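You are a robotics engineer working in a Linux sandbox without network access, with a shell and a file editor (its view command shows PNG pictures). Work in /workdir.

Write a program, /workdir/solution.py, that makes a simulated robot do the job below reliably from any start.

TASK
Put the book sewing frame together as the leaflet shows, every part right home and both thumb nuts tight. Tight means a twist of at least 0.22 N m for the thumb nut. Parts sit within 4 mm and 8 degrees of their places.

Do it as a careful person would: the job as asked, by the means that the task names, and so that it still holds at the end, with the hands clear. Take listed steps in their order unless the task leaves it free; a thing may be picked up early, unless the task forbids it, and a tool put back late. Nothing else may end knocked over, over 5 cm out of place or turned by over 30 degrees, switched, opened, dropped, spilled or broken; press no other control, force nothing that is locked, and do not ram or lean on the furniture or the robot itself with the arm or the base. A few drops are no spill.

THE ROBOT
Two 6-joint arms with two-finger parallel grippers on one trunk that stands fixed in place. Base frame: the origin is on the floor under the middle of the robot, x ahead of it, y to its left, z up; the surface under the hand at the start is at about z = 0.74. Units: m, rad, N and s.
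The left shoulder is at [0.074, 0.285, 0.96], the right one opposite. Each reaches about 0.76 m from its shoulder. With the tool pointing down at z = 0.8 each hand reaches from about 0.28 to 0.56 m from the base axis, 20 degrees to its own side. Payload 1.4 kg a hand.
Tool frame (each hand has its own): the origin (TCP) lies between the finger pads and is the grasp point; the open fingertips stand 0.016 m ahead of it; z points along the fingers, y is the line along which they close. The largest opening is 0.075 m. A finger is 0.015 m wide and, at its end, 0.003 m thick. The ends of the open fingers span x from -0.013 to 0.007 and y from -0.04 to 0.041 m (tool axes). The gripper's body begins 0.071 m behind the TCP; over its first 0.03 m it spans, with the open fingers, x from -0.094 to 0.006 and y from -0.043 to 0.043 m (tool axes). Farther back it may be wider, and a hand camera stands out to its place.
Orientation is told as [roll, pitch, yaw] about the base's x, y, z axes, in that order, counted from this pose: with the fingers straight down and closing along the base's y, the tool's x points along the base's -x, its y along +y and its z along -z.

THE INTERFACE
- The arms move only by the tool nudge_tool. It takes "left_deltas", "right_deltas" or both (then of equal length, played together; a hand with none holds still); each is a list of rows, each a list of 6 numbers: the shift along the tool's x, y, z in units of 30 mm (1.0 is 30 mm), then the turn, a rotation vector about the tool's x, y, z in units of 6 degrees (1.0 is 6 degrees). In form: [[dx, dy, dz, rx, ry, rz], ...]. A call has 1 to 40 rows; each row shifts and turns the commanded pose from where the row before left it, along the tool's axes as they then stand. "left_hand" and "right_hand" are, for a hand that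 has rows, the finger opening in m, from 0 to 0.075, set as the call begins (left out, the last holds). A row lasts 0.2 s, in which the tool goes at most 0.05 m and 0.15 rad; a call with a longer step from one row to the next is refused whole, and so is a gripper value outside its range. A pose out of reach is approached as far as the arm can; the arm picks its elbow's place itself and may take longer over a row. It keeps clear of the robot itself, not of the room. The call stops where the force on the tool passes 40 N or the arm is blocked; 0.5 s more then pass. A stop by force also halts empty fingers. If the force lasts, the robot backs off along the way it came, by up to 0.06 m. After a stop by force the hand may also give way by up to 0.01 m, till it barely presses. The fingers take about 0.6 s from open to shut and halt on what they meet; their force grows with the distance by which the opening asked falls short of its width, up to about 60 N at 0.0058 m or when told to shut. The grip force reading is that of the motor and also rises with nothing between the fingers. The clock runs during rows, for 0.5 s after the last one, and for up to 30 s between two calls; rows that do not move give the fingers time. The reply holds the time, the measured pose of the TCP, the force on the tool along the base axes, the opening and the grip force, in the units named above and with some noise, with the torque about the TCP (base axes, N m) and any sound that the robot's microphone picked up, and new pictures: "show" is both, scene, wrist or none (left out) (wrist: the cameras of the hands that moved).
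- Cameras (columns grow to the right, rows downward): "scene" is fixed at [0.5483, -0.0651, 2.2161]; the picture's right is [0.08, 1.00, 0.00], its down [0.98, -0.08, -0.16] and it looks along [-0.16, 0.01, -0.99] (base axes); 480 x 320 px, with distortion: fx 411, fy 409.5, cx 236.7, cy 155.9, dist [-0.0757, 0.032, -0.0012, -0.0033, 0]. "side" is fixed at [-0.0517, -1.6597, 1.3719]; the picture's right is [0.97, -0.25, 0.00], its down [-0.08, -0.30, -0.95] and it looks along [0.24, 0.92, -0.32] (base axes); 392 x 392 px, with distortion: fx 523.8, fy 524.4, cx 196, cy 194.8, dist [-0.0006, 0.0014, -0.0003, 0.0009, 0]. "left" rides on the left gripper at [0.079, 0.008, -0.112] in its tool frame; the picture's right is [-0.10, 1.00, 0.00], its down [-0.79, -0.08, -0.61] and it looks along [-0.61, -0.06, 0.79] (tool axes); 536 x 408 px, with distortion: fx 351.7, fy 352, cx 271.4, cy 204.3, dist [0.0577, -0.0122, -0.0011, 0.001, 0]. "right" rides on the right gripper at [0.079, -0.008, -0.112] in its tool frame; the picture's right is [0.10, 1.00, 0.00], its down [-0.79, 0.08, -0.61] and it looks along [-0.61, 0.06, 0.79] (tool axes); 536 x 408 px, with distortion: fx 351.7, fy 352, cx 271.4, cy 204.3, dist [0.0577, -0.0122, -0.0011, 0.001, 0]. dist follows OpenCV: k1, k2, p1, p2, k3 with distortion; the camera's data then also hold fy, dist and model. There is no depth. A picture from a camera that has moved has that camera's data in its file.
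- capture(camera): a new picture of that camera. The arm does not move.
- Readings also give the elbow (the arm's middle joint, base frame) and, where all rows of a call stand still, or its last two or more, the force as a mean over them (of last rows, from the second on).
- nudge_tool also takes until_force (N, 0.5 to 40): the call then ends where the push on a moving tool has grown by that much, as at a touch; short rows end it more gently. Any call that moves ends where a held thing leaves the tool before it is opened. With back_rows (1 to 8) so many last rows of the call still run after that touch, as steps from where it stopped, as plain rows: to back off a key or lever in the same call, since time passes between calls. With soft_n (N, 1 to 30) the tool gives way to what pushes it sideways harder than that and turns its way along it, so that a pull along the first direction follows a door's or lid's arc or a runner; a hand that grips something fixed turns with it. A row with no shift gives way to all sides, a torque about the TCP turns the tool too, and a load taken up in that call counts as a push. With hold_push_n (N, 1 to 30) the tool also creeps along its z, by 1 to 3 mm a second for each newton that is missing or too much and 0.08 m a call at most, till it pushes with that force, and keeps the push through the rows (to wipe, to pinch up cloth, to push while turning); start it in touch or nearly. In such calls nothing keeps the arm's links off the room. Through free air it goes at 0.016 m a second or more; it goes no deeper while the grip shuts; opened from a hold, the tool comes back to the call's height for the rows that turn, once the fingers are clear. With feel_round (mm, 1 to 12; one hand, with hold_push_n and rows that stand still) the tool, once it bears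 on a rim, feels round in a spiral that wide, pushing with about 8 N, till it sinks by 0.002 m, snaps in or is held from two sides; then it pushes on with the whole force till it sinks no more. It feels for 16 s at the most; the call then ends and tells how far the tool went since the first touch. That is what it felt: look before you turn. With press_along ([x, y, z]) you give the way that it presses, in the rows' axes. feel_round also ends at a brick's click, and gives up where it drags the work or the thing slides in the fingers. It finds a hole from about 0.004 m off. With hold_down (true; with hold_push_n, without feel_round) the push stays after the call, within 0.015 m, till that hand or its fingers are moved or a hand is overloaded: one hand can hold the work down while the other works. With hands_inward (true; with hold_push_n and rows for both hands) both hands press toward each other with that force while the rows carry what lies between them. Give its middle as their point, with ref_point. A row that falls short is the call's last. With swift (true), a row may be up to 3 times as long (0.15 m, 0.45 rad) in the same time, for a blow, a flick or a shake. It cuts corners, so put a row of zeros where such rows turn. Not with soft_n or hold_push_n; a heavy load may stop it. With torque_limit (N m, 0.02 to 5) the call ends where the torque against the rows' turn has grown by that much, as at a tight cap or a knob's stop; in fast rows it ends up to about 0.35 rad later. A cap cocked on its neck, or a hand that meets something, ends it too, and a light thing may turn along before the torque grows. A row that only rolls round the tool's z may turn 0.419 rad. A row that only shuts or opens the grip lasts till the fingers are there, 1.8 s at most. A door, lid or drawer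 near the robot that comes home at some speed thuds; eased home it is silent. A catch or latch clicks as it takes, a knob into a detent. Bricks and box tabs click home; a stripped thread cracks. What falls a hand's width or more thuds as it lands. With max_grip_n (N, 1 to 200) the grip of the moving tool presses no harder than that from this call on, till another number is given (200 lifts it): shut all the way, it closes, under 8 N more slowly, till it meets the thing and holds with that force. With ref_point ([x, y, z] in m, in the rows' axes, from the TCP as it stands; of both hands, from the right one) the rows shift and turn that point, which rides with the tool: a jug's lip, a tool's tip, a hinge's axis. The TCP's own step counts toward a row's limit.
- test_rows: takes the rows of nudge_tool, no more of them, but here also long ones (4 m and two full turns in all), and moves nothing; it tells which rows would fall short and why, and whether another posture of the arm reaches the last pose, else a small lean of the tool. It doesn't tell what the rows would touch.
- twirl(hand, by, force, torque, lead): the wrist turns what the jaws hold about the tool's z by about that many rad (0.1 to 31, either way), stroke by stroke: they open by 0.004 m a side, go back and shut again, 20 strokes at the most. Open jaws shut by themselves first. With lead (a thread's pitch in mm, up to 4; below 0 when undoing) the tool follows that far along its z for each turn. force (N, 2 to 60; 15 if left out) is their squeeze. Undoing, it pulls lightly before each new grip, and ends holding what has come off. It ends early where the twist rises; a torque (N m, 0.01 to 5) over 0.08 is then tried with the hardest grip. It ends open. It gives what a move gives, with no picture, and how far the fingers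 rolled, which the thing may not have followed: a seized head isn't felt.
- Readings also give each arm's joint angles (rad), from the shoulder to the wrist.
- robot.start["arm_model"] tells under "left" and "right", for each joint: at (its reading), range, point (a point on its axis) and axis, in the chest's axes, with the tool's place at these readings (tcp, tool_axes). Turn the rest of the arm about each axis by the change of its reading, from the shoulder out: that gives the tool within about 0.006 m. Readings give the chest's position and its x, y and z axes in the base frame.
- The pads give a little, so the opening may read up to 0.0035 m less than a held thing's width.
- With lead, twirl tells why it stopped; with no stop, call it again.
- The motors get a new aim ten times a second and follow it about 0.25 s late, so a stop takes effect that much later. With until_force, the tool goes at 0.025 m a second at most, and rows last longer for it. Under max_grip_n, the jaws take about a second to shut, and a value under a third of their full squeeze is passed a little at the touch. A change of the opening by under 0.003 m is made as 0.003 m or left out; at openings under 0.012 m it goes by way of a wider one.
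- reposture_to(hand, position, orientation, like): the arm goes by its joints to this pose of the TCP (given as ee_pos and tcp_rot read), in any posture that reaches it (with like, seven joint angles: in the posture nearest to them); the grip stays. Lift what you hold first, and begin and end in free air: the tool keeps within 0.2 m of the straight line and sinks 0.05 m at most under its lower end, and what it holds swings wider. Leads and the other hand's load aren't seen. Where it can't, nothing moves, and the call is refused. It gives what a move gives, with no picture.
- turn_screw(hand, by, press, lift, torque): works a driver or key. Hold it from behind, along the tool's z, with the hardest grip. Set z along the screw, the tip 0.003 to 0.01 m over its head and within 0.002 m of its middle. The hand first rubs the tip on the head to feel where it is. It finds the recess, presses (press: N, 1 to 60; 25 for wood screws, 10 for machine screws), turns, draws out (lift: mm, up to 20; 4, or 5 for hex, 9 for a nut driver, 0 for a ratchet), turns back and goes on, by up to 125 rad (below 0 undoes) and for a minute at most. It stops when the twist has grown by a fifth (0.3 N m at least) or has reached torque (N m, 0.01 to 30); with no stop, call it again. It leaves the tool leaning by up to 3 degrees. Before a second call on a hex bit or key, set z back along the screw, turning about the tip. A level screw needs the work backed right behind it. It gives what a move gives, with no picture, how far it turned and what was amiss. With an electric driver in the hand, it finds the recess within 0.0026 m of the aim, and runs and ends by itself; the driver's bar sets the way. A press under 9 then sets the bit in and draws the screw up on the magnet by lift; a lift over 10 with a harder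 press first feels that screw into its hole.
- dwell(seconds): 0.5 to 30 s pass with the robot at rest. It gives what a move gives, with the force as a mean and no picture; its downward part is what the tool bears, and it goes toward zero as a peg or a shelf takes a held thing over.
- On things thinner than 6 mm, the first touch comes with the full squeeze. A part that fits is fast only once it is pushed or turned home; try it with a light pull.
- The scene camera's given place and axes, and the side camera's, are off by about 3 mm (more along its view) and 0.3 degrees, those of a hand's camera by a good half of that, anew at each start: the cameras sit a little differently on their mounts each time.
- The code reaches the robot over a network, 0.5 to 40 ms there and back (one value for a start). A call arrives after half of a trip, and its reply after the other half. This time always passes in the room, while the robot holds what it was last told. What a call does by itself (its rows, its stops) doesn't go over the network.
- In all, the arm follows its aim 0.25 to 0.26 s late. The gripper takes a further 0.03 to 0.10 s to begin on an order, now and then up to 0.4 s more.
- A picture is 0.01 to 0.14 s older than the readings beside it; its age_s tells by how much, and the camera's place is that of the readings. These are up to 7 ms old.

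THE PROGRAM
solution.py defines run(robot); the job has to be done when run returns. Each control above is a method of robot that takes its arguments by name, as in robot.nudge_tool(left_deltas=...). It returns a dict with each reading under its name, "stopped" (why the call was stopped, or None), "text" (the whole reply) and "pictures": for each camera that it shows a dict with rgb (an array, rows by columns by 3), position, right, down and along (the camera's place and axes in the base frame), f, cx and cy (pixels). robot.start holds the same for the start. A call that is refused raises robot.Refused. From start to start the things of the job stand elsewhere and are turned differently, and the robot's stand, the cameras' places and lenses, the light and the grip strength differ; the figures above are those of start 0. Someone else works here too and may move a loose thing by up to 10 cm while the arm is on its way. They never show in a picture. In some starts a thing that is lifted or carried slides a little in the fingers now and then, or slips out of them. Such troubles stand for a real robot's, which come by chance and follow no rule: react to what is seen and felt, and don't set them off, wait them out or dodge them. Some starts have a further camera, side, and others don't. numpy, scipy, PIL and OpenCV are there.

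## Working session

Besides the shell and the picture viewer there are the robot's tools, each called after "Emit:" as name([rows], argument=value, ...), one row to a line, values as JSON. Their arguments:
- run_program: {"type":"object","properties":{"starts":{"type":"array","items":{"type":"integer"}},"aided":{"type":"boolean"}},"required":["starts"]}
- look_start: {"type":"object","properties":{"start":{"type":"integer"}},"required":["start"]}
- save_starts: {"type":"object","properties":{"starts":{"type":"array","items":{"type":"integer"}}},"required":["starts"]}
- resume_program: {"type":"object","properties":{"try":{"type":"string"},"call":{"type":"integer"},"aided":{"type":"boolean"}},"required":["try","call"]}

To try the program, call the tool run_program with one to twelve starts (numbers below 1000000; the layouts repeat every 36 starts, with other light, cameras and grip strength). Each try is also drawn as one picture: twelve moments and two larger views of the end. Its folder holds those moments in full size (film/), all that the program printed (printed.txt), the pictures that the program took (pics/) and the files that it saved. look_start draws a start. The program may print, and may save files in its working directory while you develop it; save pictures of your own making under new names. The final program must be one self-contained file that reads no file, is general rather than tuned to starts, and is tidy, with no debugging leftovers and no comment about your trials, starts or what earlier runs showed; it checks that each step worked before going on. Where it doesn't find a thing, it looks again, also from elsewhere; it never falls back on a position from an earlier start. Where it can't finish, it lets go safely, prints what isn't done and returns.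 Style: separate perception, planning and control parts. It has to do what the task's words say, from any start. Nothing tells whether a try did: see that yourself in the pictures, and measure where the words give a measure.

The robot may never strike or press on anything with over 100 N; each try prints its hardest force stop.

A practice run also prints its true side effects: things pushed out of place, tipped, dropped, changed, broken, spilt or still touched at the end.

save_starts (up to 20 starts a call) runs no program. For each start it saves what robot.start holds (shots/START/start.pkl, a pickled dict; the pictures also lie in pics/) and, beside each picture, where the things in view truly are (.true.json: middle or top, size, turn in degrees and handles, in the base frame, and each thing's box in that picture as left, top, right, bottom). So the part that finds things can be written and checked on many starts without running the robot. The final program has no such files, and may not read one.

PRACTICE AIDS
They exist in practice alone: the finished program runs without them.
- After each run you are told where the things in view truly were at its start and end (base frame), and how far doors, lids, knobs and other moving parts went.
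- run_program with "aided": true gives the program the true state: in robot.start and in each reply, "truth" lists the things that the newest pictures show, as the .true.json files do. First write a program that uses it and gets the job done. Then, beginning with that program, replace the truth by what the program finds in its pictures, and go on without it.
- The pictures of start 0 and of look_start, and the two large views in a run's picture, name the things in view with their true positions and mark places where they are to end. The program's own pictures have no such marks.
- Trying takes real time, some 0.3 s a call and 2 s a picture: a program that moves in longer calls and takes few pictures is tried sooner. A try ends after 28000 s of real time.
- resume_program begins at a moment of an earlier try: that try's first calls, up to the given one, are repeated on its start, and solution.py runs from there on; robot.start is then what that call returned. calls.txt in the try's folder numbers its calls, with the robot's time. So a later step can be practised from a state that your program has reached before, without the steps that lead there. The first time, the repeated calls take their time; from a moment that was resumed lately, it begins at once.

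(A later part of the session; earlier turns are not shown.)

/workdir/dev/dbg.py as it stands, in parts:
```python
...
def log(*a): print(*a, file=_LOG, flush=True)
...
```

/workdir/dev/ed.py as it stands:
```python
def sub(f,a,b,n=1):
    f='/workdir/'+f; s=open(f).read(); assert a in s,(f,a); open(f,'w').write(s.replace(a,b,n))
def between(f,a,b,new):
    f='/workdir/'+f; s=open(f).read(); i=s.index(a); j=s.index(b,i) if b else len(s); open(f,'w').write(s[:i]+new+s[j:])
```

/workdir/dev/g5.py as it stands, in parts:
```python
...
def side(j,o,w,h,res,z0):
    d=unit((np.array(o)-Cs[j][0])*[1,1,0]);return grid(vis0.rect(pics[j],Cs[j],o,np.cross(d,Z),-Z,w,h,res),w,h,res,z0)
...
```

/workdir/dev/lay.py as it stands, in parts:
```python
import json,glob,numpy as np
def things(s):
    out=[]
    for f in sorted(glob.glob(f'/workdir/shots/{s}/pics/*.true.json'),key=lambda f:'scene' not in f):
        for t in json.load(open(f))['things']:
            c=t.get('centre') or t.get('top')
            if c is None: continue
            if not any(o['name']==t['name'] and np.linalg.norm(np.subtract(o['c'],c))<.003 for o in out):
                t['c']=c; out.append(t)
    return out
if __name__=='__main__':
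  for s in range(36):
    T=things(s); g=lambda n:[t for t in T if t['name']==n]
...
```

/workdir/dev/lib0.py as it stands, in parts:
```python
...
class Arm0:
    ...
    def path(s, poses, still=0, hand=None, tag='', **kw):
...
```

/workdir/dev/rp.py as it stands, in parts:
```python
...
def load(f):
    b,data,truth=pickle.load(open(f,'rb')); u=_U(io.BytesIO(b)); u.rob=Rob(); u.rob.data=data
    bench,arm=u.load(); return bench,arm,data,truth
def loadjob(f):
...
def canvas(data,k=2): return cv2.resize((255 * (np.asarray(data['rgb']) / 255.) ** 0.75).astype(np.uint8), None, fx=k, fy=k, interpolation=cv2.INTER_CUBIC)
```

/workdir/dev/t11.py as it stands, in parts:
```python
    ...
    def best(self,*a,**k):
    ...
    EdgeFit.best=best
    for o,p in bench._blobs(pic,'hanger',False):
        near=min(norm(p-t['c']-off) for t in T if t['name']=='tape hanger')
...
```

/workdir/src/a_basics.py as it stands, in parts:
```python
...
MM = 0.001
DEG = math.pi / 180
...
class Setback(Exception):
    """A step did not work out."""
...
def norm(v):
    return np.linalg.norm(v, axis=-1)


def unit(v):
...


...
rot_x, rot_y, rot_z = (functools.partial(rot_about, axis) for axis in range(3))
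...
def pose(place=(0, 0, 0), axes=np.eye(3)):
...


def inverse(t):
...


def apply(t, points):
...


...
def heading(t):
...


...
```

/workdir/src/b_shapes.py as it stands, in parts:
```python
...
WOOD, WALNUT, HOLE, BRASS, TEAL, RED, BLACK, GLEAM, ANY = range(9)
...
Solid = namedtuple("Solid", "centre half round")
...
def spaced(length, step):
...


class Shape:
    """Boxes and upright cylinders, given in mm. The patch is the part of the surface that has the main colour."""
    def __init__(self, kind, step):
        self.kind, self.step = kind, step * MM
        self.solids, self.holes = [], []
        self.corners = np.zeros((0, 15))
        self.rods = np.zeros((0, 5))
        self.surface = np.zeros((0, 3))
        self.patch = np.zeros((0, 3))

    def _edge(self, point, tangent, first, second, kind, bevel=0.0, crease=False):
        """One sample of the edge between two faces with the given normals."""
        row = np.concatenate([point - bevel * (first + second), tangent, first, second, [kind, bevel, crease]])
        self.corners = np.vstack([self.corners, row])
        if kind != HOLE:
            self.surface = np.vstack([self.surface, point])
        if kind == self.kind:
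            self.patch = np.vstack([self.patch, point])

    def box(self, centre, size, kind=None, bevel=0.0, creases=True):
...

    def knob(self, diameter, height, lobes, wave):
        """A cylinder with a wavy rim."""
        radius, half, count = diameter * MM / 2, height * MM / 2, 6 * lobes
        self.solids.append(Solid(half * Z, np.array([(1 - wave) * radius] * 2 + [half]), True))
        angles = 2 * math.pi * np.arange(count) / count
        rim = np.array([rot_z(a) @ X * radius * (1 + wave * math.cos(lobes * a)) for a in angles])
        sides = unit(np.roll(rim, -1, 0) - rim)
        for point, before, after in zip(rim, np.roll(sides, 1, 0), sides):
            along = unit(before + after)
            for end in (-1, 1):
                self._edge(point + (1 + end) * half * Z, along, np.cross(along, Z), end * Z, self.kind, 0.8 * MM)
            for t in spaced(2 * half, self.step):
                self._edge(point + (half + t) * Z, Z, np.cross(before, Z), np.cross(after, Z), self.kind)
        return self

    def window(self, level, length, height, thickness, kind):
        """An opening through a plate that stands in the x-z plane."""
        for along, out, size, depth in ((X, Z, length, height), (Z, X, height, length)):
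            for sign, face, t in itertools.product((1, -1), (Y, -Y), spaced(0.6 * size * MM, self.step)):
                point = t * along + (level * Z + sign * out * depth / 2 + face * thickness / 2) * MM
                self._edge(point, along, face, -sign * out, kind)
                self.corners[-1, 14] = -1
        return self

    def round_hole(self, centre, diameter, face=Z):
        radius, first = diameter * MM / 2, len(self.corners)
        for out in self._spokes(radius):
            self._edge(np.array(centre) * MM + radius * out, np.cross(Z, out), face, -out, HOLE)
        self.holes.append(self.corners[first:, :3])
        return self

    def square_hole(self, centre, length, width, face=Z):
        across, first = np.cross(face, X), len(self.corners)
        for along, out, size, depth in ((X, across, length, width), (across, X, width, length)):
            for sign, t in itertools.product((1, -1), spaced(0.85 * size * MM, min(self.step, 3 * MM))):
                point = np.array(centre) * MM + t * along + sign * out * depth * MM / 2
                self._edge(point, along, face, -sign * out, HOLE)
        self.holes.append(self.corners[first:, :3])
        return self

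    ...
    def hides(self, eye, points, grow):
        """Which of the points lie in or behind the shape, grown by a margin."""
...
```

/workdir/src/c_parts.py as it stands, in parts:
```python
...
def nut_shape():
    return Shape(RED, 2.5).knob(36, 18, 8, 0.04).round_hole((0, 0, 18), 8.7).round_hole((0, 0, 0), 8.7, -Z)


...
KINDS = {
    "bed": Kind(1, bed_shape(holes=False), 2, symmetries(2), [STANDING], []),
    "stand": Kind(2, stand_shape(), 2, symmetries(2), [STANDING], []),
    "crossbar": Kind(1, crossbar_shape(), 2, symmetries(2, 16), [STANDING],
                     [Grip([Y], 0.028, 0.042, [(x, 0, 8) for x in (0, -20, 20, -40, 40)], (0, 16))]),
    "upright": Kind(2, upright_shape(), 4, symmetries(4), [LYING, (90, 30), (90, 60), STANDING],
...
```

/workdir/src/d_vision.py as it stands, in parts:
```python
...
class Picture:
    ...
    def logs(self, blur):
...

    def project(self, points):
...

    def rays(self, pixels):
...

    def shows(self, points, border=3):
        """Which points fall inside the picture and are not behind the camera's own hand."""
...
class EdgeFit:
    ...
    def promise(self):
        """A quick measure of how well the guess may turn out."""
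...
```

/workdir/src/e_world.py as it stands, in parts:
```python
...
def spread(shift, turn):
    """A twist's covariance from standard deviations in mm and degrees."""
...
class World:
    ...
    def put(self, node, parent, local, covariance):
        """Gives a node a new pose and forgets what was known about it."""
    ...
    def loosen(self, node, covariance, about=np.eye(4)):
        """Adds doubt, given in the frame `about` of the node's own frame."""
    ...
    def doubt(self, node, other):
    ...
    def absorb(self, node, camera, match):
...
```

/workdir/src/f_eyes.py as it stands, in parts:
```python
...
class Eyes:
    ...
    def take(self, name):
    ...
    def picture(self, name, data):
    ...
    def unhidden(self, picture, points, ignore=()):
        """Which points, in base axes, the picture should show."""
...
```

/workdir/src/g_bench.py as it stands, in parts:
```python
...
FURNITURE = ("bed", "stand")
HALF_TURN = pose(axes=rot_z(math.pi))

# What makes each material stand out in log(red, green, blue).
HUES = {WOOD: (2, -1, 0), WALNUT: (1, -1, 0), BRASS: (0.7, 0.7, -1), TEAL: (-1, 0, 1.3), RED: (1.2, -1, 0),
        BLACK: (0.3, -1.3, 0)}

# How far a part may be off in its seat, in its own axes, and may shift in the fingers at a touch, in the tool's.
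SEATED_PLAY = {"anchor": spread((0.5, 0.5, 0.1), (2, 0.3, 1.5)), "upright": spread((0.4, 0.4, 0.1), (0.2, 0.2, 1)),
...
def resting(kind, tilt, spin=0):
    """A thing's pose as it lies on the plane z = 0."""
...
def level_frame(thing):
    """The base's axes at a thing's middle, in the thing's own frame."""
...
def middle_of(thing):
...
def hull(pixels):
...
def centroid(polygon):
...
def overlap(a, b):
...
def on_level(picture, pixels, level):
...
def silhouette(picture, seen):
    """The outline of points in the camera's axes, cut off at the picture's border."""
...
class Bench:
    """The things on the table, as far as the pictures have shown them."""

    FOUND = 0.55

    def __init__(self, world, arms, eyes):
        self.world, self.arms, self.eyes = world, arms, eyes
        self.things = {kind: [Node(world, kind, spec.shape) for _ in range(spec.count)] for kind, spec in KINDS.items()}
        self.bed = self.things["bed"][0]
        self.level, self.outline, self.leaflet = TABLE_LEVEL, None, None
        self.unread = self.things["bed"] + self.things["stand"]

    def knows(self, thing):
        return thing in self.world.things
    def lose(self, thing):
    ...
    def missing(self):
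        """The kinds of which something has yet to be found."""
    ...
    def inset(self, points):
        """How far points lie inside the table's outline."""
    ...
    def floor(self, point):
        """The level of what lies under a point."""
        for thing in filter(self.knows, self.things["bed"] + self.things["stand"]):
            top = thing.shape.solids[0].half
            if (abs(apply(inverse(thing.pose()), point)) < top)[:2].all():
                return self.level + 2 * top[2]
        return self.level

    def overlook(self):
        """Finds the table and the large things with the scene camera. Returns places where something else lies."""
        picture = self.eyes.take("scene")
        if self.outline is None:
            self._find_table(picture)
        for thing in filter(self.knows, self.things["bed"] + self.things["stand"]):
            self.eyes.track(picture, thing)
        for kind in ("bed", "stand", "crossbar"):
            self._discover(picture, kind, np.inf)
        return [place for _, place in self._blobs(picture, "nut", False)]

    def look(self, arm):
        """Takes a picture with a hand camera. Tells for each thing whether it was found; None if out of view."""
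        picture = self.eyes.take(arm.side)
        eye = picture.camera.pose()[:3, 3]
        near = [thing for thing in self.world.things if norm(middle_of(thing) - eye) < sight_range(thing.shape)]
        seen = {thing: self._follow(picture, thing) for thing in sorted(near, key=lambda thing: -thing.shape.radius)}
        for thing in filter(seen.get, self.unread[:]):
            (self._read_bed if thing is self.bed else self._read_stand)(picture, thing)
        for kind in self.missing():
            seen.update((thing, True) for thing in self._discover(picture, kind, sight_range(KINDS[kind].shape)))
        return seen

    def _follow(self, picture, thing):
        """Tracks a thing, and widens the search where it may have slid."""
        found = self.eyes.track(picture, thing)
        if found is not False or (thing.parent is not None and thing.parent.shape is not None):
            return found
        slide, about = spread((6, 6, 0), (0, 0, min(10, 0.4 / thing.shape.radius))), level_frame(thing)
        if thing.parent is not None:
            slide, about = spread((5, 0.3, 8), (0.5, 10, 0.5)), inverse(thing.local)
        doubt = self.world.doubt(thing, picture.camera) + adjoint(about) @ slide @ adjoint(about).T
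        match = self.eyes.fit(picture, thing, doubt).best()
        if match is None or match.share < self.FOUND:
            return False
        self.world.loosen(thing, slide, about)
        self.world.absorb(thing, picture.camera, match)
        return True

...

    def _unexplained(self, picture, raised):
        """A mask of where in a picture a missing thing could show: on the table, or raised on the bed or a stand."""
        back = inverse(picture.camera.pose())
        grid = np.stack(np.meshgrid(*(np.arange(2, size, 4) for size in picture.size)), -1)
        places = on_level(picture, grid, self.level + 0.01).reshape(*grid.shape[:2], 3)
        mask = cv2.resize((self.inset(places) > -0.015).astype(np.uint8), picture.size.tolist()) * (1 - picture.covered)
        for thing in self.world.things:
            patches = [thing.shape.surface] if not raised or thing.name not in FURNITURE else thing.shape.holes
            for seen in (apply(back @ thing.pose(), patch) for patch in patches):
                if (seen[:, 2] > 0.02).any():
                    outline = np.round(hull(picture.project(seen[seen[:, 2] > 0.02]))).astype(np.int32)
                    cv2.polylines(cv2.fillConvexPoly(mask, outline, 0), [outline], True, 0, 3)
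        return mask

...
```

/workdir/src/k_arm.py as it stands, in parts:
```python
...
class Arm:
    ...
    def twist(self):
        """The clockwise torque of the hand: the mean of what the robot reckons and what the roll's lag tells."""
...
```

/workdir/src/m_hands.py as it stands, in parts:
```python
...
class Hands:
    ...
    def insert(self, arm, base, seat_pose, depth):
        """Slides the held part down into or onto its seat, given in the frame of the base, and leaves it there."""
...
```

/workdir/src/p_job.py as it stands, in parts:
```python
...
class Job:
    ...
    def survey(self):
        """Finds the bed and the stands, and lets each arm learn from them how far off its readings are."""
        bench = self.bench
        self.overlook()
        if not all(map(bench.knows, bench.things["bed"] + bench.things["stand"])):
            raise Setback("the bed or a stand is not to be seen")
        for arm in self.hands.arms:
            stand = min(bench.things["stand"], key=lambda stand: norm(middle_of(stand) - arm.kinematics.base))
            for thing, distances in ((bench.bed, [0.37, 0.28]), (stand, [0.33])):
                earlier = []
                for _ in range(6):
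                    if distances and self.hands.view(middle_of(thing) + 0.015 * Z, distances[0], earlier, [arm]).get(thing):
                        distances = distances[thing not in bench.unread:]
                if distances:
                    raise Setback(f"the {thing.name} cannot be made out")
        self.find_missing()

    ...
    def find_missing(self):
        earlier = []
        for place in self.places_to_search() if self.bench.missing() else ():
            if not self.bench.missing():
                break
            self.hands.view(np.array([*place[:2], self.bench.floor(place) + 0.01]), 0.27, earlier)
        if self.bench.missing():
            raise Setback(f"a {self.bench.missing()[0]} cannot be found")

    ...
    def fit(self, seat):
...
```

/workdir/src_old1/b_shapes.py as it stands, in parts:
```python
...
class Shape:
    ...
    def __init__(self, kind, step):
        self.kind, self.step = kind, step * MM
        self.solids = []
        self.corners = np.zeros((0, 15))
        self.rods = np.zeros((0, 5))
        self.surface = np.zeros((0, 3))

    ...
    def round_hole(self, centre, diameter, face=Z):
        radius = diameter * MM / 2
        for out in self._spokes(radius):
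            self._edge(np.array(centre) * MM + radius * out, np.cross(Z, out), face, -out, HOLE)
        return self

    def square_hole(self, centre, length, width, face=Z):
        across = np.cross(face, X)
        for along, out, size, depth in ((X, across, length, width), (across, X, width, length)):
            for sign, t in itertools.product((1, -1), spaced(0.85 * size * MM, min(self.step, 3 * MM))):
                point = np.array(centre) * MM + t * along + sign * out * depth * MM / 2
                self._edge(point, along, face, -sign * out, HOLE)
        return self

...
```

```bash
cd /workdir && sed -i 's/math.acos(G\[2,2\])/math.acos(np.clip(G[2,2],-1,1))/; s/(round(m.share,2),m.count,round(m.score),m.twist\[:3\]\*1e3,m.twist\[3:\]\/DEG)/f"{m.share:.2f} {m.count} {m.score:.0f} {m.twist[:3]*1e3} {m.twist[3:]\/DEG}"/' dev/t11.py && python dev/t11.py 027 14/012 16/012 25/012 | cut -c1-130; python - <<'EOF'
import sys; sys.path.insert(0,'/workdir/dev')
from lay import things
from collections import Counter
print(Counter(t['tilt'] for s in range(36) for t in things(s) if t['name']=='tape hanger'))
print([ (s,t['tilt'],t.get('size')) for s in range(36) for t in things(s) if t['name']=='tape hanger' and t['tilt']!=79])
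EOF
```

```text
14/012 [(array([ 654., -201.,  747.]), 3.0, 79)]
  blob [776.7  88.  747. ] 26
  blob [ 729.8 -269.1  747. ] 22
     try [ 730.1 -269.1  796. ] yaw -1 tilt 180 0.35 42 1 [-0.7  4.7 -0.1] [-0.  0. -3.]
     try [ 722.1 -315.5  741.8] yaw 180 tilt 79 0.61 48 13 [-5.3  1.1 -4.4] [0.  1.1 0.1]
     try [ 720.  -315.5  741.8] yaw 178 tilt 79 0.60 48 12 [-7.4  1.1 -4.2] [0.  3.2 0.5]
     try [ 730.1 -269.1  796. ] yaw -1 tilt 180 0.14 80 -15 [ 2.  -7.2  0.1] [-9.9 -3.6 17.3]
     try [ 722.1 -315.5  741.8] yaw 180 tilt 79 0.69 47 16 [-0.6 -1.6 -2.8] [-3.5  5.  21.9]
     try [ 720.  -315.5  741.8] yaw 178 tilt 79 0.68 45 15 [-7.5 -0.8 -0.8] [-4.1 17.  16.7]
   -> True
  blob [ 650.3 -216.4  747. ] 6
     try [ 664.  -172.4  741.8] yaw -24 tilt 79 0.82 97 45 [-9.4 -0.9  4.4] [ 0.  26.6  5.2]
     try [ 689.  -235.3  741.8] yaw -113 tilt 79 0.43 81 5 [-13.3  -1.6   7. ] [-0.1 20.5  4. ]
     try [ 610.  -182.6  741.8] yaw 46 tilt 79 0.28 83 -8 [11.2 -1.4  7.7] [-0.  -7.2 -1.4]
     try [ 664.  -172.4  741.8] yaw -24 tilt 79 0.88 92 48 [-5.1 -1.8  2.3] [-2.1 25.8 -5.4]
     try [ 689.  -235.3  741.8] yaw -113 tilt 79 0.52 66 10 [-15.4  -5.5   0.6] [-11.3  19.   13.9]
     try [ 610.  -182.6  741.8] yaw 46 tilt 79 0.31 78 -2 [7.1 2.9 3.8] [ -0.6  -7.7 -16. ]
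   -> True
16/012 [(array([ 262., -249.,  747.]), 57.0, 80), (array([ 388., -236.,  768.]), 63.0, 2)]
  blob [ 203.3 -121.8  747. ] 35
25/012 [(array([418., 496., 747.]), 56.0, 79)]
  blob [746.  717.4 747. ] 26
  blob [425.9 489.3 747. ] 26
     try [392.5 522.1 741.8] yaw 43 tilt 79 0.58 97 25 [-8.7 -1.4 -0.4] [ 0.  11.7  2.1]
     try [381.8 507.  741.8] yaw 66 tilt 79 0.57 97 24 [10.  -1.2 -0.1] [  0.  -10.1  -2. ]
     try [408.2 532.1 741.8] yaw 21 tilt 79 0.56 97 14 [-26.4  -2.8   6.2] [-0.1 32.7  6.1]
     try [392.5 522.1 741.8] yaw 43 tilt 79 0.93 96 57 [-4.6 -8.6 -4.2] [-1.8 10.  -8.8]
     try [381.8 507.  741.8] yaw 66 tilt 79 0.88 97 51 [14.4 -7.3 -1.7] [  0.7 -11.5 -14.5]
     try [408.2 532.1 741.8] yaw 21 tilt 79 0.76 95 36 [-18.2 -14.9  -1.5] [-10.2  26.2  -0.4]
   -> True
  blob [442.5 722.1 747. ] 0
Counter({79: 118, 80: 21, 83: 1, 61: 1, 2: 1, 0: 1, 86: 1})
[(0, 80, [0.02, 0.02, 0.056]), (1, 83, [0.02, 0.02, 0.056]), (3, 80, [0.02, 0.02, 0.056]), (4, 80, [0.02, 0.02, 0.056]), (5, 80, [0.02, 0.02, 0.056]), (6, 80, [0.02, 0.02, 0.056]), (6, 80, [0.02, 0.02, 0.056]), (7, 80, [0.02, 0.02, 0.056]), (8, 61, [0.02, 0.02, 0.056]), (12, 80, [0.02, 0.02, 0.056]), (12, 80, [0.02, 0.02, 0.056]), (12, 80, [0.02, 0.02, 0.056]), (16, 80, [0.02, 0.02, 0.056]), (16, 2, [0.02, 0.02, 0.056]), (17, 80, [0.02, 0.02, 0.056]), (19, 80, [0.02, 0.02, 0.056]), (20, 80, [0.02, 0.02, 0.056]), (20, 80, [0.02, 0.02, 0.056]), (23, 80, [0.02, 0.02, 0.056]), (26, 80, [0.02, 0.02, 0.056]), (28, 80, [0.02, 0.02, 0.056]), (29, 80, [0.02, 0.02, 0.056]), (30, 0, [0.02, 0.02, 0.056]), (30, 80, [0.02, 0.02, 0.056]), (31, 86, [0.02, 0.02, 0.056]), (33, 80, [0.02, 0.02, 0.056])]
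```

```bash
cd /workdir && cat > /tmp/nis.py <<'EOF'
exec(open('/workdir/dev/rp.py').read())
for s in (25,16,8):
  for f in sorted(glob.glob(f'/workdir/runs/027_start{s}/l*.pkl')):
    bench,arm,data,truth=load(f); out=[]
    bench._discover=lambda *a:[]
    for k in ('nut','hanger'):
        for t in bench.things[k]: bench.lose(t)
    oa=bench.world.absorb
    def ab(node,cam,m):
        D=bench.world.doubt(node,cam); out.append(f"{node.name[:4]} {m.share:.2f}/{m.count} n{m.twist@np.linalg.solve(D,m.twist):.0f}"); oa(node,cam,m)
    bench.world.absorb=ab
    cam=bench.eyes.cameras[arm.side]; R=cam.pose()[:3,:3]; sd=np.sqrt(np.diag(R@bench.world.doubt(cam,None)[:3,:3]@R.T))*1e3; p0=cam.pose()
    bench.look(arm)
    print(s,f[-7:-4],arm.side[0],np.round(arm.q,1),'sd',sd,'mv',(cam.pose()-p0)[:3,3]*1e3,*out[:3])
  print(np.round(bench.arms['left'].linkage.errors*1e3),np.round(bench.arms['right'].linkage.errors*1e3))
bench,arm,data,truth=load('/workdir/runs/027_start16/l012.pkl'); pic=bench.eyes.take(arm.side)
L=pic.logs(1.5); ch=L[...,[0,2]]-L[...,1:2]; d=norm(ch-[.03,0]); hue=L@np.float32(HUES[BLACK])
n=lambda a:cv2.cvtColor(np.clip((a-np.percentile(a,30))/(np.percentile(a,99.9)-np.percentile(a,30))*255,0,255).astype(np.uint8),cv2.COLOR_GRAY2RGB)
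m=bench._unexplained(pic,False)
cv2.imwrite('/workdir/v/a.png',np.vstack([np.hstack([canvas(data,1),n(hue)]),np.hstack([n(-d),n(hue-3*d)])])[...,::-1])
EOF
python /tmp/nis.py
```

```text
25 004 l [-0.6  0.3  1.6  0.9  0.2  0.5] sd [11.1 10.3 10. ] mv [ 4.2 -5.1  0.8] bed 0.91/123 n10 cros 0.99/154 n25
25 005 l [-0.9  0.6  1.5  0.8 -0.3 -0.9] sd [4.8 4.5 1.8] mv [ 6.3  7.  -0.5] bed 0.87/254 n17
25 006 l [-0.1 -0.1  1.9  1.3 -0.1 -0.7] sd [3.8 3.5 1.8] mv [ 5.7  3.8 -1.5] bed 0.86/109 n5 stan 0.95/169 n44 coll 0.89/64 n1
25 007 r [ 0.4  0.3  1.5  1.2 -0.1 -0.6] sd [10.8  9.9 10.2] mv [-5.   4.5 -1.1] bed 0.97/211 n3 cros 0.96/113 n7 stan 0.97/88 n3
25 008 r [0.7 0.5 1.5 1.  0.1 0.6] sd [3.4 3.1 1.5] mv [-0.   0.1 -2.9] bed 0.85/257 n8
25 009 r [ 0.4 -0.2  2.1  1.3  0.3  1.4] sd [3.1 2.6 1.9] mv [ 1.3 -0.8  1.6] bed 1.00/43 n3 stan 0.93/190 n2 coll 0.89/64 n2
25 011 l [-0.1 -0.1  2.4  0.9  0.2 -1.1] sd [2.9 2.4 1.2] mv [ 3.9  1.3 -1.8] bed 0.84/18 n7 stan 0.98/100 n9 anch 0.85/50 n1
25 012 l [ 0.5  0.5  1.6  1.  -0.  -1.1] sd [2.8 2.8 1. ] mv [0. 0. 0.]
[ 14.  12. -15.  56.  11.  26.  14.  -4.  20.  -6.   0.   1.  11.  -0.  -2.] [  6. -17.   4. -51.  13.  51.  18.  -5.   3.  -5.   1.   1.  -6.  -2.   0.]
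16 004 l [-0.5  0.3  1.6  0.9  0.2  0.5] sd [11.2 10.4 10.4] mv [ 2.5 -7.   2. ] bed 0.98/116 n4 cros 0.71/119 n4
16 005 l [-0.8  0.6  1.4  0.8 -0.2 -0.8] sd [4.7 4.8 1.9] mv [ 7.   9.1 -0.3] bed 0.88/283 n14
16 006 l [ 0.1 -0.2  2.   1.1 -0.  -0.2] sd [3.9 3.5 2.1] mv [-1.  -2.2 -1.6] bed 0.85/108 n8 cros 0.96/26 n12 stan 0.92/170 n34
16 007 r [0.6 0.4 1.4 1.1 0.  0.1] sd [ 9.9 10.2  9.8] mv [-1.7 -2.6  1.6] bed 0.90/275 n0 cros 0.84/125 n5 stan 0.98/115 n2
16 008 r [0.8 0.6 1.4 0.9 0.3 1. ] sd [3.4 3.2 1.5] mv [ 1.6 -1.3 -2.5] bed 0.85/283 n7
16 009 r [-0.5 -0.1  2.3  0.7 -0.4 -1. ] sd [3.6 3.5 2. ] mv [ 2.8  1.8 -1.7] bed 0.74/260 n9 cros 0.96/41 n1 stan 0.90/166 n4
16 011 l [-0.1  0.   2.3  0.9  0.2 -1.2] sd [2.6 2.2 1.2] mv [ 1.2 -0.4  0.9] bed 0.78/68 n8 cros 0.98/99 n6 stan 0.80/73 n1
16 012 r [ 0.3  0.1  2.2  1.  -0.2  1. ] sd [2.1 1.9 1. ] mv [ 0.8 -1.  -0.1] bed 0.69/49 n3 cros 0.91/97 n5 stan 0.71/69 n2
[  1.   1.  -7.  21. -10.  32.  11.   6.   6.  -6.  -0.   1.   8.  -2.   1.] [  1.  -5.   2.   9.  19.  14.   8.   1.  13. -10.   1.   0.   6.   0.   1.]
8 004 l [-0.2  0.3  1.6  0.9  0.1  0.3] sd [11.  10.5 10.1] mv [-4.5 -7.5  6.9] bed 0.85/182 n16 cros 0.96/19 n25 stan 0.94/120 n8
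8 005 l [-0.4  0.7  1.4  0.8 -0.2 -0.6] sd [3.8 4.  1.8] mv [ 2.8 -1.5 -5.4] bed 0.87/262 n13
8 006 l [0.5 0.1 2.2 0.4 0.1 0.2] sd [3.8 3.6 1.6] mv [-4.6 -2.5 -4.6] bed 0.85/109 n6 cros 0.95/27 n4 stan 0.93/161 n32
8 007 r [ 0.7  0.6  1.3  0.8 -0.1 -0.1] sd [11.6 11.8 11.9] mv [-0.8 -7.3  2.4] bed 0.87/302 n6 cros 0.99/190 n8
8 008 r [0.9 0.8 1.1 0.9 0.3 0.6] sd [3.1 2.7 1.3] mv [-0.9 -0.7 -0.5] bed 0.88/293 n1 cros 1.00/38 n2 stan 1.00/71 n1
8 009 r [0.3 0.4 1.5 1.1 0.1 0.9] sd [3.2 2.8 1.3] mv [ 1.   0.6 -1.6] bed 0.87/61 n7 stan 0.95/198 n18 upri 0.61/118 n1
8 011 l [ 0.7  0.4  1.8  1.   0.1 -1.1] sd [2.9 2.6 1.1] mv [ 0.1 -0.2 -0.2] stan 0.95/84 n7 anch 0.80/42 n4 anch 0.72/18 n5
8 012 l [-0.4  1.   0.8  0.9 -0.1 -0. ] sd [2.2 2.3 1.2] mv [ 0.1 -1.8 -0.6] bed 0.97/97 n5
8 013 l [-0.6  0.5  1.6  1.2  0.1 -0.5] sd [2.3 2.2 1. ] mv [0.5 1.  0.1] cros 0.98/127 n9
[  6. -14.  15.  17.  28. -76.  15.  -7.   6.  -0.   3.  -0.   4.   2.   2.] [ 6.  5. -1. 48. 36.  2.  1.  1. 14. -4.  1.  0.  7. -2.  0.]
```

View /workdir/v/a.png

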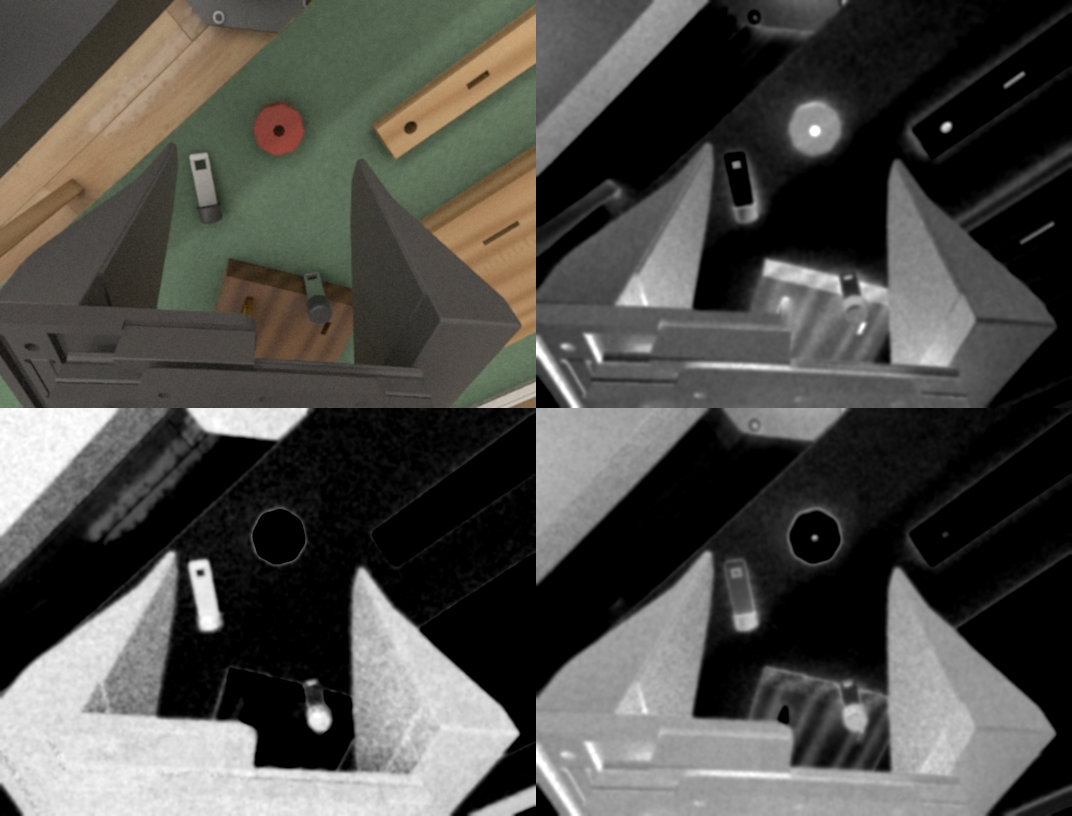

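```bash
cd /workdir && cat > /tmp/e.py <<'EOF'
from ed import *
# shapes: octagon, patch
sub('src/b_shapes.py','''        if kind == self.kind:
            self.patch''','''        if kind in (self.kind, ANY):
            self.patch''')
between('src/b_shapes.py','    def knob(','    def window(','''    def prism(self, diameter, height, count):
        """A regular prism with the given diameter over its corners."""
        radius, half, angle = diameter * MM / 2, height * MM / 2, math.pi / count
        self.solids.append(Solid(half * Z, np.array([radius * math.cos(angle)] * 2 + [half]), True))
        for spoke in rot_z(2 * angle * np.arange(count)) @ X:
            before, face = rot_z(np.array([-angle, angle])) @ spoke
            along = np.cross(Z, face)
            for end, t in itertools.product((-1, 1), spaced(2 * radius * math.sin(angle), self.step)):
                self._edge(radius * math.cos(angle) * face + t * along + (1 + end) * half * Z, along, face, end * Z,
                           self.kind, 0.8 * MM)
            for t in spaced(2 * half, self.step):
                self._edge(radius * spoke + (half + t) * Z, Z, before, face, self.kind)
        return self

''')
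sub('src/b_shapes.py','        self.solids, self.holes = [], []\n','        self.solids = []\n')
sub('src/b_shapes.py','        radius, first = diameter * MM / 2, len(self.corners)\n','        radius = diameter * MM / 2\n')
sub('src/b_shapes.py','        across, first = np.cross(face, X), len(self.corners)\n','        across = np.cross(face, X)\n')
sub('src/b_shapes.py','        self.holes.append(self.corners[first:, :3])\n','',2)
sub('src/c_parts.py','.knob(36, 18, 8, 0.04)','.prism(37.4, 18, 8)')
# bench
between('src/g_bench.py','# What makes each material','# How far a part may be off','''# What makes wood and red things stand out from the table in log(red, green, blue), even in a coarse picture.
HUES = {WOOD: (2, -1, 0), WALNUT: (1, -1, 0), RED: (1.2, -1, 0)}

# Each material's log(red / green) and log(blue / green) from close by, and how much they vary.
TINTS = {WOOD: ((0.29, -0.38), (0.14, 0.2)), WALNUT: ((0.33, -0.23), (0.15, 0.16)), BRASS: ((0.3, -1.0), (0.25, 0.55)),
         TEAL: ((-0.37, 0.05), (0.2, 0.14)), RED: ((0.85, -0.12), (0.38, 0.2)), BLACK: ((0.02, 0), (0.17, 0.17))}

''')
between('src/g_bench.py','        for thing in filter(self.knows, self.things["bed"] + self.things["stand"]):\n            self.eyes.track','    def look(','''        for kind in ("bed", "stand", "crossbar"):
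            for thing in self._discover(picture, kind, np.inf):
                self.world.loosen(thing, spread((3, 3, 0), (0, 0, 1.2)))
        return [place for _, place in self._blobs(picture, "nut")]

''')
between('src/g_bench.py','    def _unexplained(',None,'''    def _unexplained(self, picture, known):
        """A mask of where a picture shows the table, or things on it that are not among the known ones."""
        back = inverse(picture.camera.pose())
        grid = np.stack(np.meshgrid(*(np.arange(2, size, 4) for size in picture.size)), -1)
        places = on_level(picture, grid, self.level + 0.01)
        free = self.inset(places) > -0.025
        if picture.camera.name in self.arms:
            free &= ~LEAFLET.hides(*(apply(inverse(self.leaflet @ LEAFLET_LEAN), p) for p in (inverse(back)[:3, 3], places)), 0.008)
        mask = cv2.resize(free.reshape(grid.shape[:2]).astype(np.uint8), picture.size.tolist()) * (1 - picture.covered)
        for seen in (apply(back @ thing.pose(), thing.shape.surface) for thing in known):
            if (seen[:, 2] > 0.02).any():
                outline = np.round(hull(picture.project(seen[seen[:, 2] > 0.02]))).astype(np.int32)
                cv2.polylines(cv2.fillConvexPoly(mask, outline, 0), [outline], True, 0, 3)
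        return mask

    def _regions(self, picture, material):
        """Masks of where a material shows, from generous ones to strict ones."""
        if picture.camera.name not in self.arms:
            mask, hue = self._unexplained(picture, self.world.things), picture.logs(1) @ np.float32(HUES[material])
            return [mask * (hue > level) for level in np.linspace(*np.percentile(hue[mask > 0], [40, 100]), 14)[2:-1]]
        alike = [thing for thing in self.world.things if material in (WOOD, WALNUT) or thing.name not in FURNITURE]
        mask, logs, (tint, scope) = self._unexplained(picture, alike), picture.logs(1.5), TINTS[material]
        strangeness = norm((logs[..., ::2] - logs[..., 1:2] - tint) / scope)
        return [mask * (strangeness < level) for level in np.linspace(1.1, 0.6, 6)]

    def _blobs(self, picture, kind):
        """Outlines and places of the patches that have a kind's colour and about its size, the boldest first."""
        spec, back, blobs = KINDS[kind], inverse(picture.camera.pose()), []
        sides = np.sort(np.ptp(spec.shape.patch, axis=0))
        least = np.min([np.sort(np.ptp(apply(resting(kind, *rest), spec.shape.patch)[:, :2], axis=0)) for rest in spec.rests], 0)
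        for region in self._regions(picture, spec.shape.kind):
            for contour in cv2.findContours(region, cv2.RETR_LIST, cv2.CHAIN_APPROX_SIMPLE)[0]:
                area, outline = -cv2.contourArea(contour, True), hull(contour)
                if area < max(3, 0.6 * cv2.contourArea(outline)):
                    continue
                place = on_level(picture, centroid(outline), self.level + 0.027 + sides[0] / 2)[0]
                place = on_level(picture, centroid(outline), self.floor(place) + sides[0] / 2)[0]
                scale = picture.focal[0] / apply(back, place)[2]
                length = max(cv2.minAreaRect(outline)[1]) / scale
                if 0.4 * least.prod() < area / scale ** 2 < 2 * sides[1:].prod() and 0.65 * least[1] < length < 1.6 * sides[2]:
                    same = next((b for b in blobs if norm(b[0][1] - place) < 0.4 * sides[1:].mean()), None)
                    if same is None:
                        blobs.append(same := [])
                    same.append((outline, place))
        return [same[len(same) // 2] for same in sorted(blobs, key=len, reverse=True)[:8]]

    def _guesses(self, picture, kind, outline, place, former):
        """The resting poses in which a thing would fill a patch's outline, turned as little as may be from the former."""
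        spec, back, guesses = KINDS[kind], inverse(picture.camera.pose()), [(0, None)]
        above = on_level(picture, centroid(outline), self.level + 0.035)[0]
        for rest, floor in itertools.product(spec.rests, {self.level, self.floor(above)}):
            span = math.pi / (spec.turns if rest[0] % 180 == 0 else 1)
            for yaw in heading(former) + np.arange(-span, span, min(0.26, 0.016 / spec.shape.radius)):
                placed = pose(axes=rot_z(yaw)) @ resting(kind, *rest)
                middle = apply(placed, spec.shape.patch).mean(0)
                placed[:3, 3] += [*(place - middle)[:2], floor]
                for _ in range(3):
                    drawn = silhouette(picture, apply(back @ placed, spec.shape.patch))
                    wanted, got = on_level(picture, [centroid(outline), centroid(drawn)], floor + middle[2])
                    placed[:3, 3] += wanted - got
                if self.floor(apply(placed, spec.shape.middle)) == floor:
                    guesses.append((overlap(drawn, outline), placed))
        enough = max(0.4, max(share for share, _ in guesses) - 0.005 / spec.shape.radius - 0.05)
        return [placed for share, placed in guesses if share >= enough]

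    def _discover(self, picture, kind, within):
        """Fits the missing things of a kind to the patches of a picture, and returns those that were found."""
        lost, found = [thing for thing in self.things[kind] if not self.knows(thing)], []
        for outline, place in self._blobs(picture, kind) if lost else ():
            thing = min(lost, key=lambda thing: norm(middle_of(thing) - place), default=None)
            fresh = all(norm(middle_of(other) - place) > 0.5 * other.shape.radius for other in found)
            if thing and fresh and norm(place - picture.camera.pose()[:3, 3]) < within and self._identify(picture, thing, outline, place):
                lost.remove(thing)
                found.append(thing)
        return found

    def _identify(self, picture, thing, outline, place):
        """Tries to fit a thing to a patch: at rest, or leaning on something where that fits far better."""
        def suppose(placed, covariance):
            self.world.put(thing, None, placed, spread(0, (0, 0, 8 * (thing.name == "hanger"))))
            self.world.loosen(thing, covariance, level_frame(thing))
            return self.eyes.fit(picture, thing)

        def in_view(placed):
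            return self.eyes.unhidden(picture, apply(placed, thing.shape.surface), (thing,)).mean() > 0.8

        former, size, close, tries = thing.local, thing.shape.radius, picture.camera.name in self.arms, []
        seed = spread((2 + 15 * size, 2 + 15 * size, 0), (0, 0, min(8, 0.4 / size)))
        guesses = [guess for guess in self._guesses(picture, thing.name, outline, place, former) if not close or in_view(guess)]
        guesses.sort(key=lambda guess: -suppose(guess, seed).promise())
        for lean in (spread(0, 0), spread((0, 0, 3), (10, 10, 0)))[:1 + (close and thing.name not in FURNITURE)]:
            for guess in guesses[:3]:
                match = suppose(guess, seed + lean).best(least=25)
                if match and match.share > self.FOUND + 0.1 * lean.any():
                    tries.append((match.score - 0.15 * match.count * lean.any(), guess, lean, match))
        if not tries:
            self.lose(thing)
            thing.local = former
            return False
        _, guess, lean, match = max(tries, key=lambda entry: entry[0])
        suppose(guess, spread((20, 20, 0), (0, 0, 10)) + lean)
        self.world.absorb(thing, picture.camera, match)
        return True


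''')
sub('src/g_bench.py','''HALF_TURN = pose(axes=rot_z(math.pi))
''','''HALF_TURN = pose(axes=rot_z(math.pi))
LEAFLET, LEAFLET_LEAN = Shape(ANY, 1000).box((0, 0, 160), (4, 420, 330)), pose(axes=rot_y(35 * DEG))
''')
EOF
PYTHONPATH=dev python /tmp/e.py; grep -n "holes" src/*.py; time python dev/t10.py
```

```text
src/c_parts.py:10:def bed_shape(holes=True):
src/c_parts.py:12:    for x in POSTS + TAPES if holes else ():
src/c_parts.py:18:    """A stand in one of its two mirrored forms, or without holes while that is not known."""
src/c_parts.py:77:    "bed": Kind(1, bed_shape(holes=False), 2, symmetries(2), [STANDING], []),
src/d_vision.py:97:        root = np.linalg.cholesky(self.covariance)
0/005 hanger POOR d 0.26 vis 1.0 e 4.4 tilt 81/79 dy -2
0/006 hanger POOR d 0.28 vis 0.6 e 3.0 tilt 79/80 dy 157
0/008 hanger POOR d 0.47 vis 0.6 e 6.1 tilt 82/79 dy 2
0/011 hanger POOR d 0.27 vis 1.0 e 4.4 tilt 79/80 dy -2
16/005 hanger POOR d 0.42 vis 1.0 e 2.7 tilt 79/79 dy -6
16/008 hanger POOR d 0.41 vis 0.6 e 17.7 tilt 68/79 dy -60
16/009 hanger MISSED d 0.35
16/012 hanger MISSED d 0.32
25/012 hanger POOR d 0.27 vis 1.0 e 10.0 tilt 81/79 dy -3
8/004 hanger POOR d 0.42 vis 1.0 e 1.0 tilt 78/79 dy 5
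8/013 hanger POOR d 0.29 vis 1.0 e 2.1 tilt 63/61 dy 4
{('hanger', 'ok'): 8, 'maxt': 4.6, ('hanger', 'POOR'): 9, ('nut', 'ok'): 10, ('hanger', 'MISSED'): 2}
real	0m49.420s
user	1m13.177s
sys	0m0.617s
```

View /workdir/v/a.png

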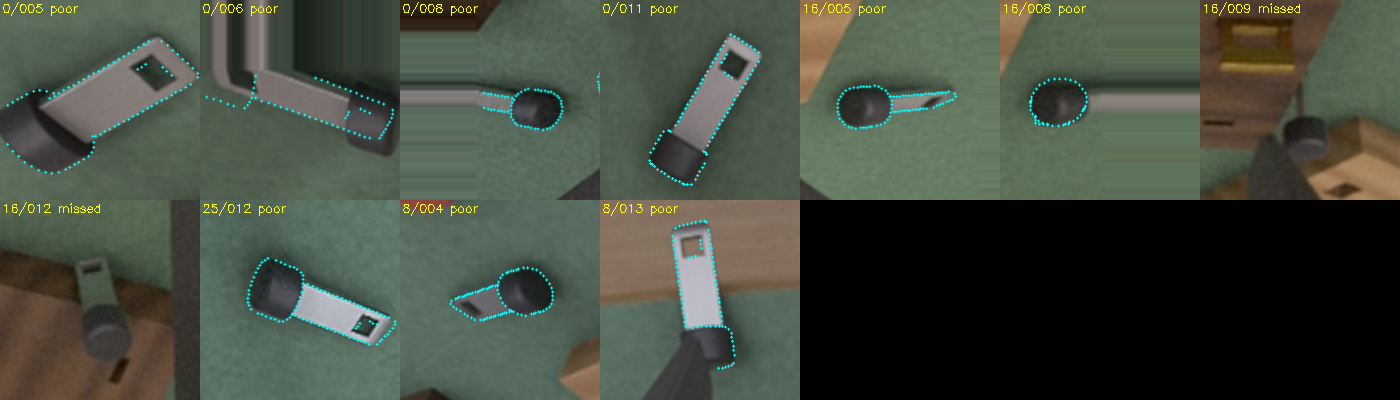

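```bash
cd /workdir && sed -i "s/_blobs(pic,'hanger',False)/_blobs(pic,'hanger')/" dev/t11.py && python dev/t11.py 027 16/009 16/012 | cut -c1-130
```

```text
16/009 [(array([485., 200., 747.]), -101.0, 79), (array([ 258., -251.,  747.]), 57.0, 80), (array([ 384., -238.,  768.]), 63.0, 2)
  blob [ 424.7 -182.   750. ] 2
  blob [ 265.9 -254.2  750. ] 12
     try [ 292.4 -237.3  741.8] yaw -61 tilt 79 0.42 54 4 [-0.5 -1.4  7.1] [ 0.  -3.8 11.6]
     try [ 292.4 -237.3  741.8] yaw -61 tilt 79 0.42 53 4 [-0.9 -1.8  6.7] [ 5.6 -3.9 19. ]
   -> False
16/012 [(array([ 262., -249.,  747.]), 57.0, 80), (array([ 388., -236.,  768.]), 63.0, 2)]
  blob [ 396.6 -241.7  778. ] 0
   -> False
  blob [ 259.2 -247.5  750. ] 3
     try [ 234.7 -233.   741.8] yaw 58 tilt 79 0.83 91 48 [-0.  -1.   2.8] [-0.   0.   2.9]
     try [ 282.9 -271.7  741.8] yaw -135 tilt 79 0.52 97 18 [-3.2 -2.3 11. ] [-0.   9.   3.3]
     try [ 288.  -264.8  741.8] yaw -120 tilt 79 0.51 97 19 [ 2.7 -1.2  6.6] [-0.  -5.7 -6.1]
     try [ 234.7 -233.   741.8] yaw 58 tilt 79 0.88 97 55 [-1.4 -7.2  3.3] [-7.6  1.7 -2.2]
     try [ 282.9 -271.7  741.8] yaw -135 tilt 79 0.58 83 19 [ -0.3 -14.5   7.7] [-28.2  -0.5  16.6]
     try [ 288.  -264.8  741.8] yaw -120 tilt 79 0.48 98 16 [1.2 8.1 4. ] [14.4 -3.3  6.2]
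   -> True
  blob [ 198.8 -133.5  750. ] 12
  blob [ 350.7 -338.1  750. ] 0
```

```bash
cd /workdir && cat > /tmp/e.py <<'EOF'
from ed import *
sub('src/b_shapes.py','if kind in (self.kind, ANY):','if kind == self.kind:')
sub('src/g_bench.py','sides = np.sort(np.ptp(spec.shape.patch, axis=0))','sides = np.sort(np.ptp(spec.shape.surface, axis=0))')
sub('src/g_bench.py','''        for rest, floor in itertools.product(spec.rests, {self.level, self.floor(above)}):''','''        patches = {len(points): points for points in (spec.shape.patch, spec.shape.surface)}.values()
        for rest, floor, patch in itertools.product(spec.rests, {self.level, self.floor(above)}, patches):''')
sub('src/g_bench.py','middle = apply(placed, spec.shape.patch).mean(0)','middle = apply(placed, patch).mean(0)')
sub('src/g_bench.py','apply(back @ placed, spec.shape.patch))','apply(back @ placed, patch))')
sub('src/g_bench.py','''                if self.floor(apply(placed, spec.shape.middle)) == floor:
                    guesses.append((overlap(drawn, outline), placed))
        enough = max(0.4, max(share for share, _ in guesses) - 0.005 / spec.shape.radius - 0.05)
        return [placed for share, placed in guesses if share >= enough]''','''                if self.floor(apply(placed, spec.shape.middle)) == floor:
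                    guesses.append((overlap(drawn, outline), placed))
        enough = max(0.4, max(share for share, _ in guesses) - 0.006 / spec.shape.radius - 0.05)
        return [placed for share, placed in guesses if share >= enough]''')
sub('src/g_bench.py','''            if thing and fresh and norm(place - picture.camera.pose()[:3, 3]) < within and self._identify(picture, thing, outline, place):''','''            whole = picture.shows(picture.rays(outline + 3 * unit(outline - centroid(outline))), 0).all()
            near = norm(place - picture.camera.pose()[:3, 3]) < within
            if thing and fresh and whole and near and self._identify(picture, thing, outline, place):''')
sub('src/g_bench.py','if match and match.share > self.FOUND + 0.1 * lean.any():','if match and match.share > self.demand + 0.08 * lean.any():')
sub('src/g_bench.py','''    FOUND = 0.55

''','''    # The share of a thing's edges that has to be found in a picture: at first, and at the least.
    CLEAR_MATCH, FAIR_MATCH = 0.67, 0.55

''')
sub('src/g_bench.py','match.share < self.FOUND','match.share < self.FAIR_MATCH')
sub('src/g_bench.py','''        self.unread = self.things["bed"] + self.things["stand"]
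''','''        self.unread = self.things["bed"] + self.things["stand"]
        self.demand = self.CLEAR_MATCH
''')
sub('src/p_job.py','''        if self.bench.missing():
            raise Setback(f"a {''','''        self.bench.demand = Bench.FAIR_MATCH if self.bench.missing() else Bench.CLEAR_MATCH
        if self.bench.missing():
            raise Setback(f"a {''')
sub('src/p_job.py','''            raise Setback("the bed or a stand is not to be seen")''','''            bench.demand = Bench.FAIR_MATCH
            raise Setback("the bed or a stand is not to be seen")''')
sub('dev/rp.py','bench,arm=u.load(); ','bench,arm=u.load(); bench.demand=Bench.CLEAR_MATCH; ')
EOF
PYTHONPATH=dev python /tmp/e.py; time python dev/t10.py; cat dev/t7.py | head -30
```

```text
0/005 hanger MISSED d 0.26
0/008 nut MISSED d 0.41
0/011 hanger POOR d 0.27 vis 1.0 e 4.4 tilt 79/80 dy -2
16/005 hanger POOR d 0.42 vis 1.0 e 2.7 tilt 79/79 dy -6
16/009 hanger MISSED d 0.35
16/012 hanger MISSED d 0.32
25/012 hanger POOR d 0.27 vis 1.0 e 10.0 tilt 81/79 dy -3
8/004 hanger POOR d 0.42 vis 1.0 e 1.0 tilt 78/79 dy 5
8/013 hanger MISSED d 0.29
{('hanger', 'ok'): 8, 'maxt': 3.7, ('hanger', 'MISSED'): 4, ('nut', 'ok'): 8, ('nut', 'MISSED'): 1, ('hanger', 'POOR'): 4}
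import sys,time,pickle,os
sys.path.insert(0,'/workdir/dev'); os.chdir('/tmp/w')
from lay import things
import glob
for f in sorted(glob.glob('/workdir/src/[a-k]_*.py')): exec(compile(open(f).read(),f,'exec'))
np.set_printoptions(precision=1,suppress=True,linewidth=200)
ims=[]
for s in map(int,sys.argv[1:]):
    class R:
        start=pickle.load(open(f'/workdir/shots/{s}/start.pkl','rb'))
        def capture(camera): return R.start
    W=World(); arms={k:Arm(R,W,k) for k in SIDES}; E=Eyes(R,W,arms); b=Bench(W,arms,E); t=time.time()
    hints=b.overlook(); p=E.take('scene'); im=np.array(R.start['pictures']['scene']['rgb']); back=inverse(p.camera.pose())
    for th in W.things:
        for u,v in p.project(apply(back@th.pose(),th.shape.surface[::2])): cv2.circle(im,(round(u),round(v)),0,(0,255,255))
    for pl in hints:
        u,v=p.project(apply(back,pl)); cv2.circle(im,(round(u),round(v)),8,(255,255,0))
    cv2.polylines(im,[np.round(p.project(apply(back@b.leaflet,[[0,-.21,0],[0,.21,0],[.096,.21,.265],[.096,-.21,.265]]))).astype(np.int32)],True,(255,0,0))
    cv2.polylines(im,[np.round(p.project(apply(back,np.c_[b.outline,np.full(len(b.outline),.74)]))).astype(np.int32)],True,(255,0,255))
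    print(s,''.join(th.name[0] for th in W.things),round(time.time()-t,1),end='; '); ims.append(im)
cv2.imwrite('/workdir/v/a.png',cv2.resize(np.vstack([np.hstack(ims[i:i+6]) for i in range(0,len(ims),6)])[...,::-1],None,fx=.65,fy=.65,interpolation=cv2.INTER_AREA))
real	0m36.340s
user	0m56.284s
sys	0m0.452s
```

```bash
cd /workdir && python dev/t11.py 027 16/012 | cut -c1-130 | head -10; mkdir -p /tmp/w; python dev/t7.py $(seq 0 35)
```

```text
16/012 [(array([ 262., -249.,  747.]), 57.0, 80), (array([ 388., -236.,  768.]), 63.0, 2)]
  blob [ 396.5 -241.7  778. ] 28
     try [ 352.8 -263.8  769.8] yaw 118 tilt 79 0.34 84 3 [-6.5 -0.1  0.9] [ 0.  11.1 -1.7]
     try [ 360.  -274.   769.8] yaw 133 tilt 79 0.36 83 4 [ 5.1 -0.7  3.1] [-0.  -2.8 -6. ]
     try [ 381.1 -286.9  769.8] yaw 163 tilt 79 0.36 64 3 [-6.6 -0.2  1.4] [0.  9.4 4.9]
     try [ 352.8 -263.8  769.8] yaw 118 tilt 79 0.35 87 4 [-2.7  4.8  1. ] [ 8.2  5.6 -4.7]
     try [ 360.  -274.   769.8] yaw 133 tilt 79 0.35 88 3 [5.7 0.4 0. ] [  3.   -4.7 -19.7]
     try [ 381.1 -286.9  769.8] yaw 163 tilt 79 0.41 61 5 [-4.  -0.9  2.2] [-2.2  9.2 20.6]
   -> False
  blob [ 259.2 -247.5  750. ] 5
0 bss 3.6; 1 bssc 1.9; 2 bssc 1.5; 3 bssc 1.6; 4 s 1.5; 5 bssc 1.3; 6 bssc 1.3; 7 bss 1.5; 8 bssc 1.6; 9 bssc 2.6; 10 bssc 1.7; 11 bss 1.9; 12 ss 2.3; 13 s 0.6; 14 bssc 1.4; 15 bss 1.5; 16 bss 1.8; 17 bss 1.4; 18 bssc 1.6; 19 bssc 1.8; 20 bssc 1.3; 21 bss 1.5; 22 bs 1.8; 23 bss 2.3; 24 bssc 1.3; 25 bss 2.0; 26 bssc 1.4; 27 bssc 1.5; 28 bss 1.8; 29 bssc 1.6; 30 sc 1.7; 31 bssc 1.2; 32 bssc 1.6; 33 ssc 3.0; 34 bss 1.9; 35 bssc 1.5; 
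```

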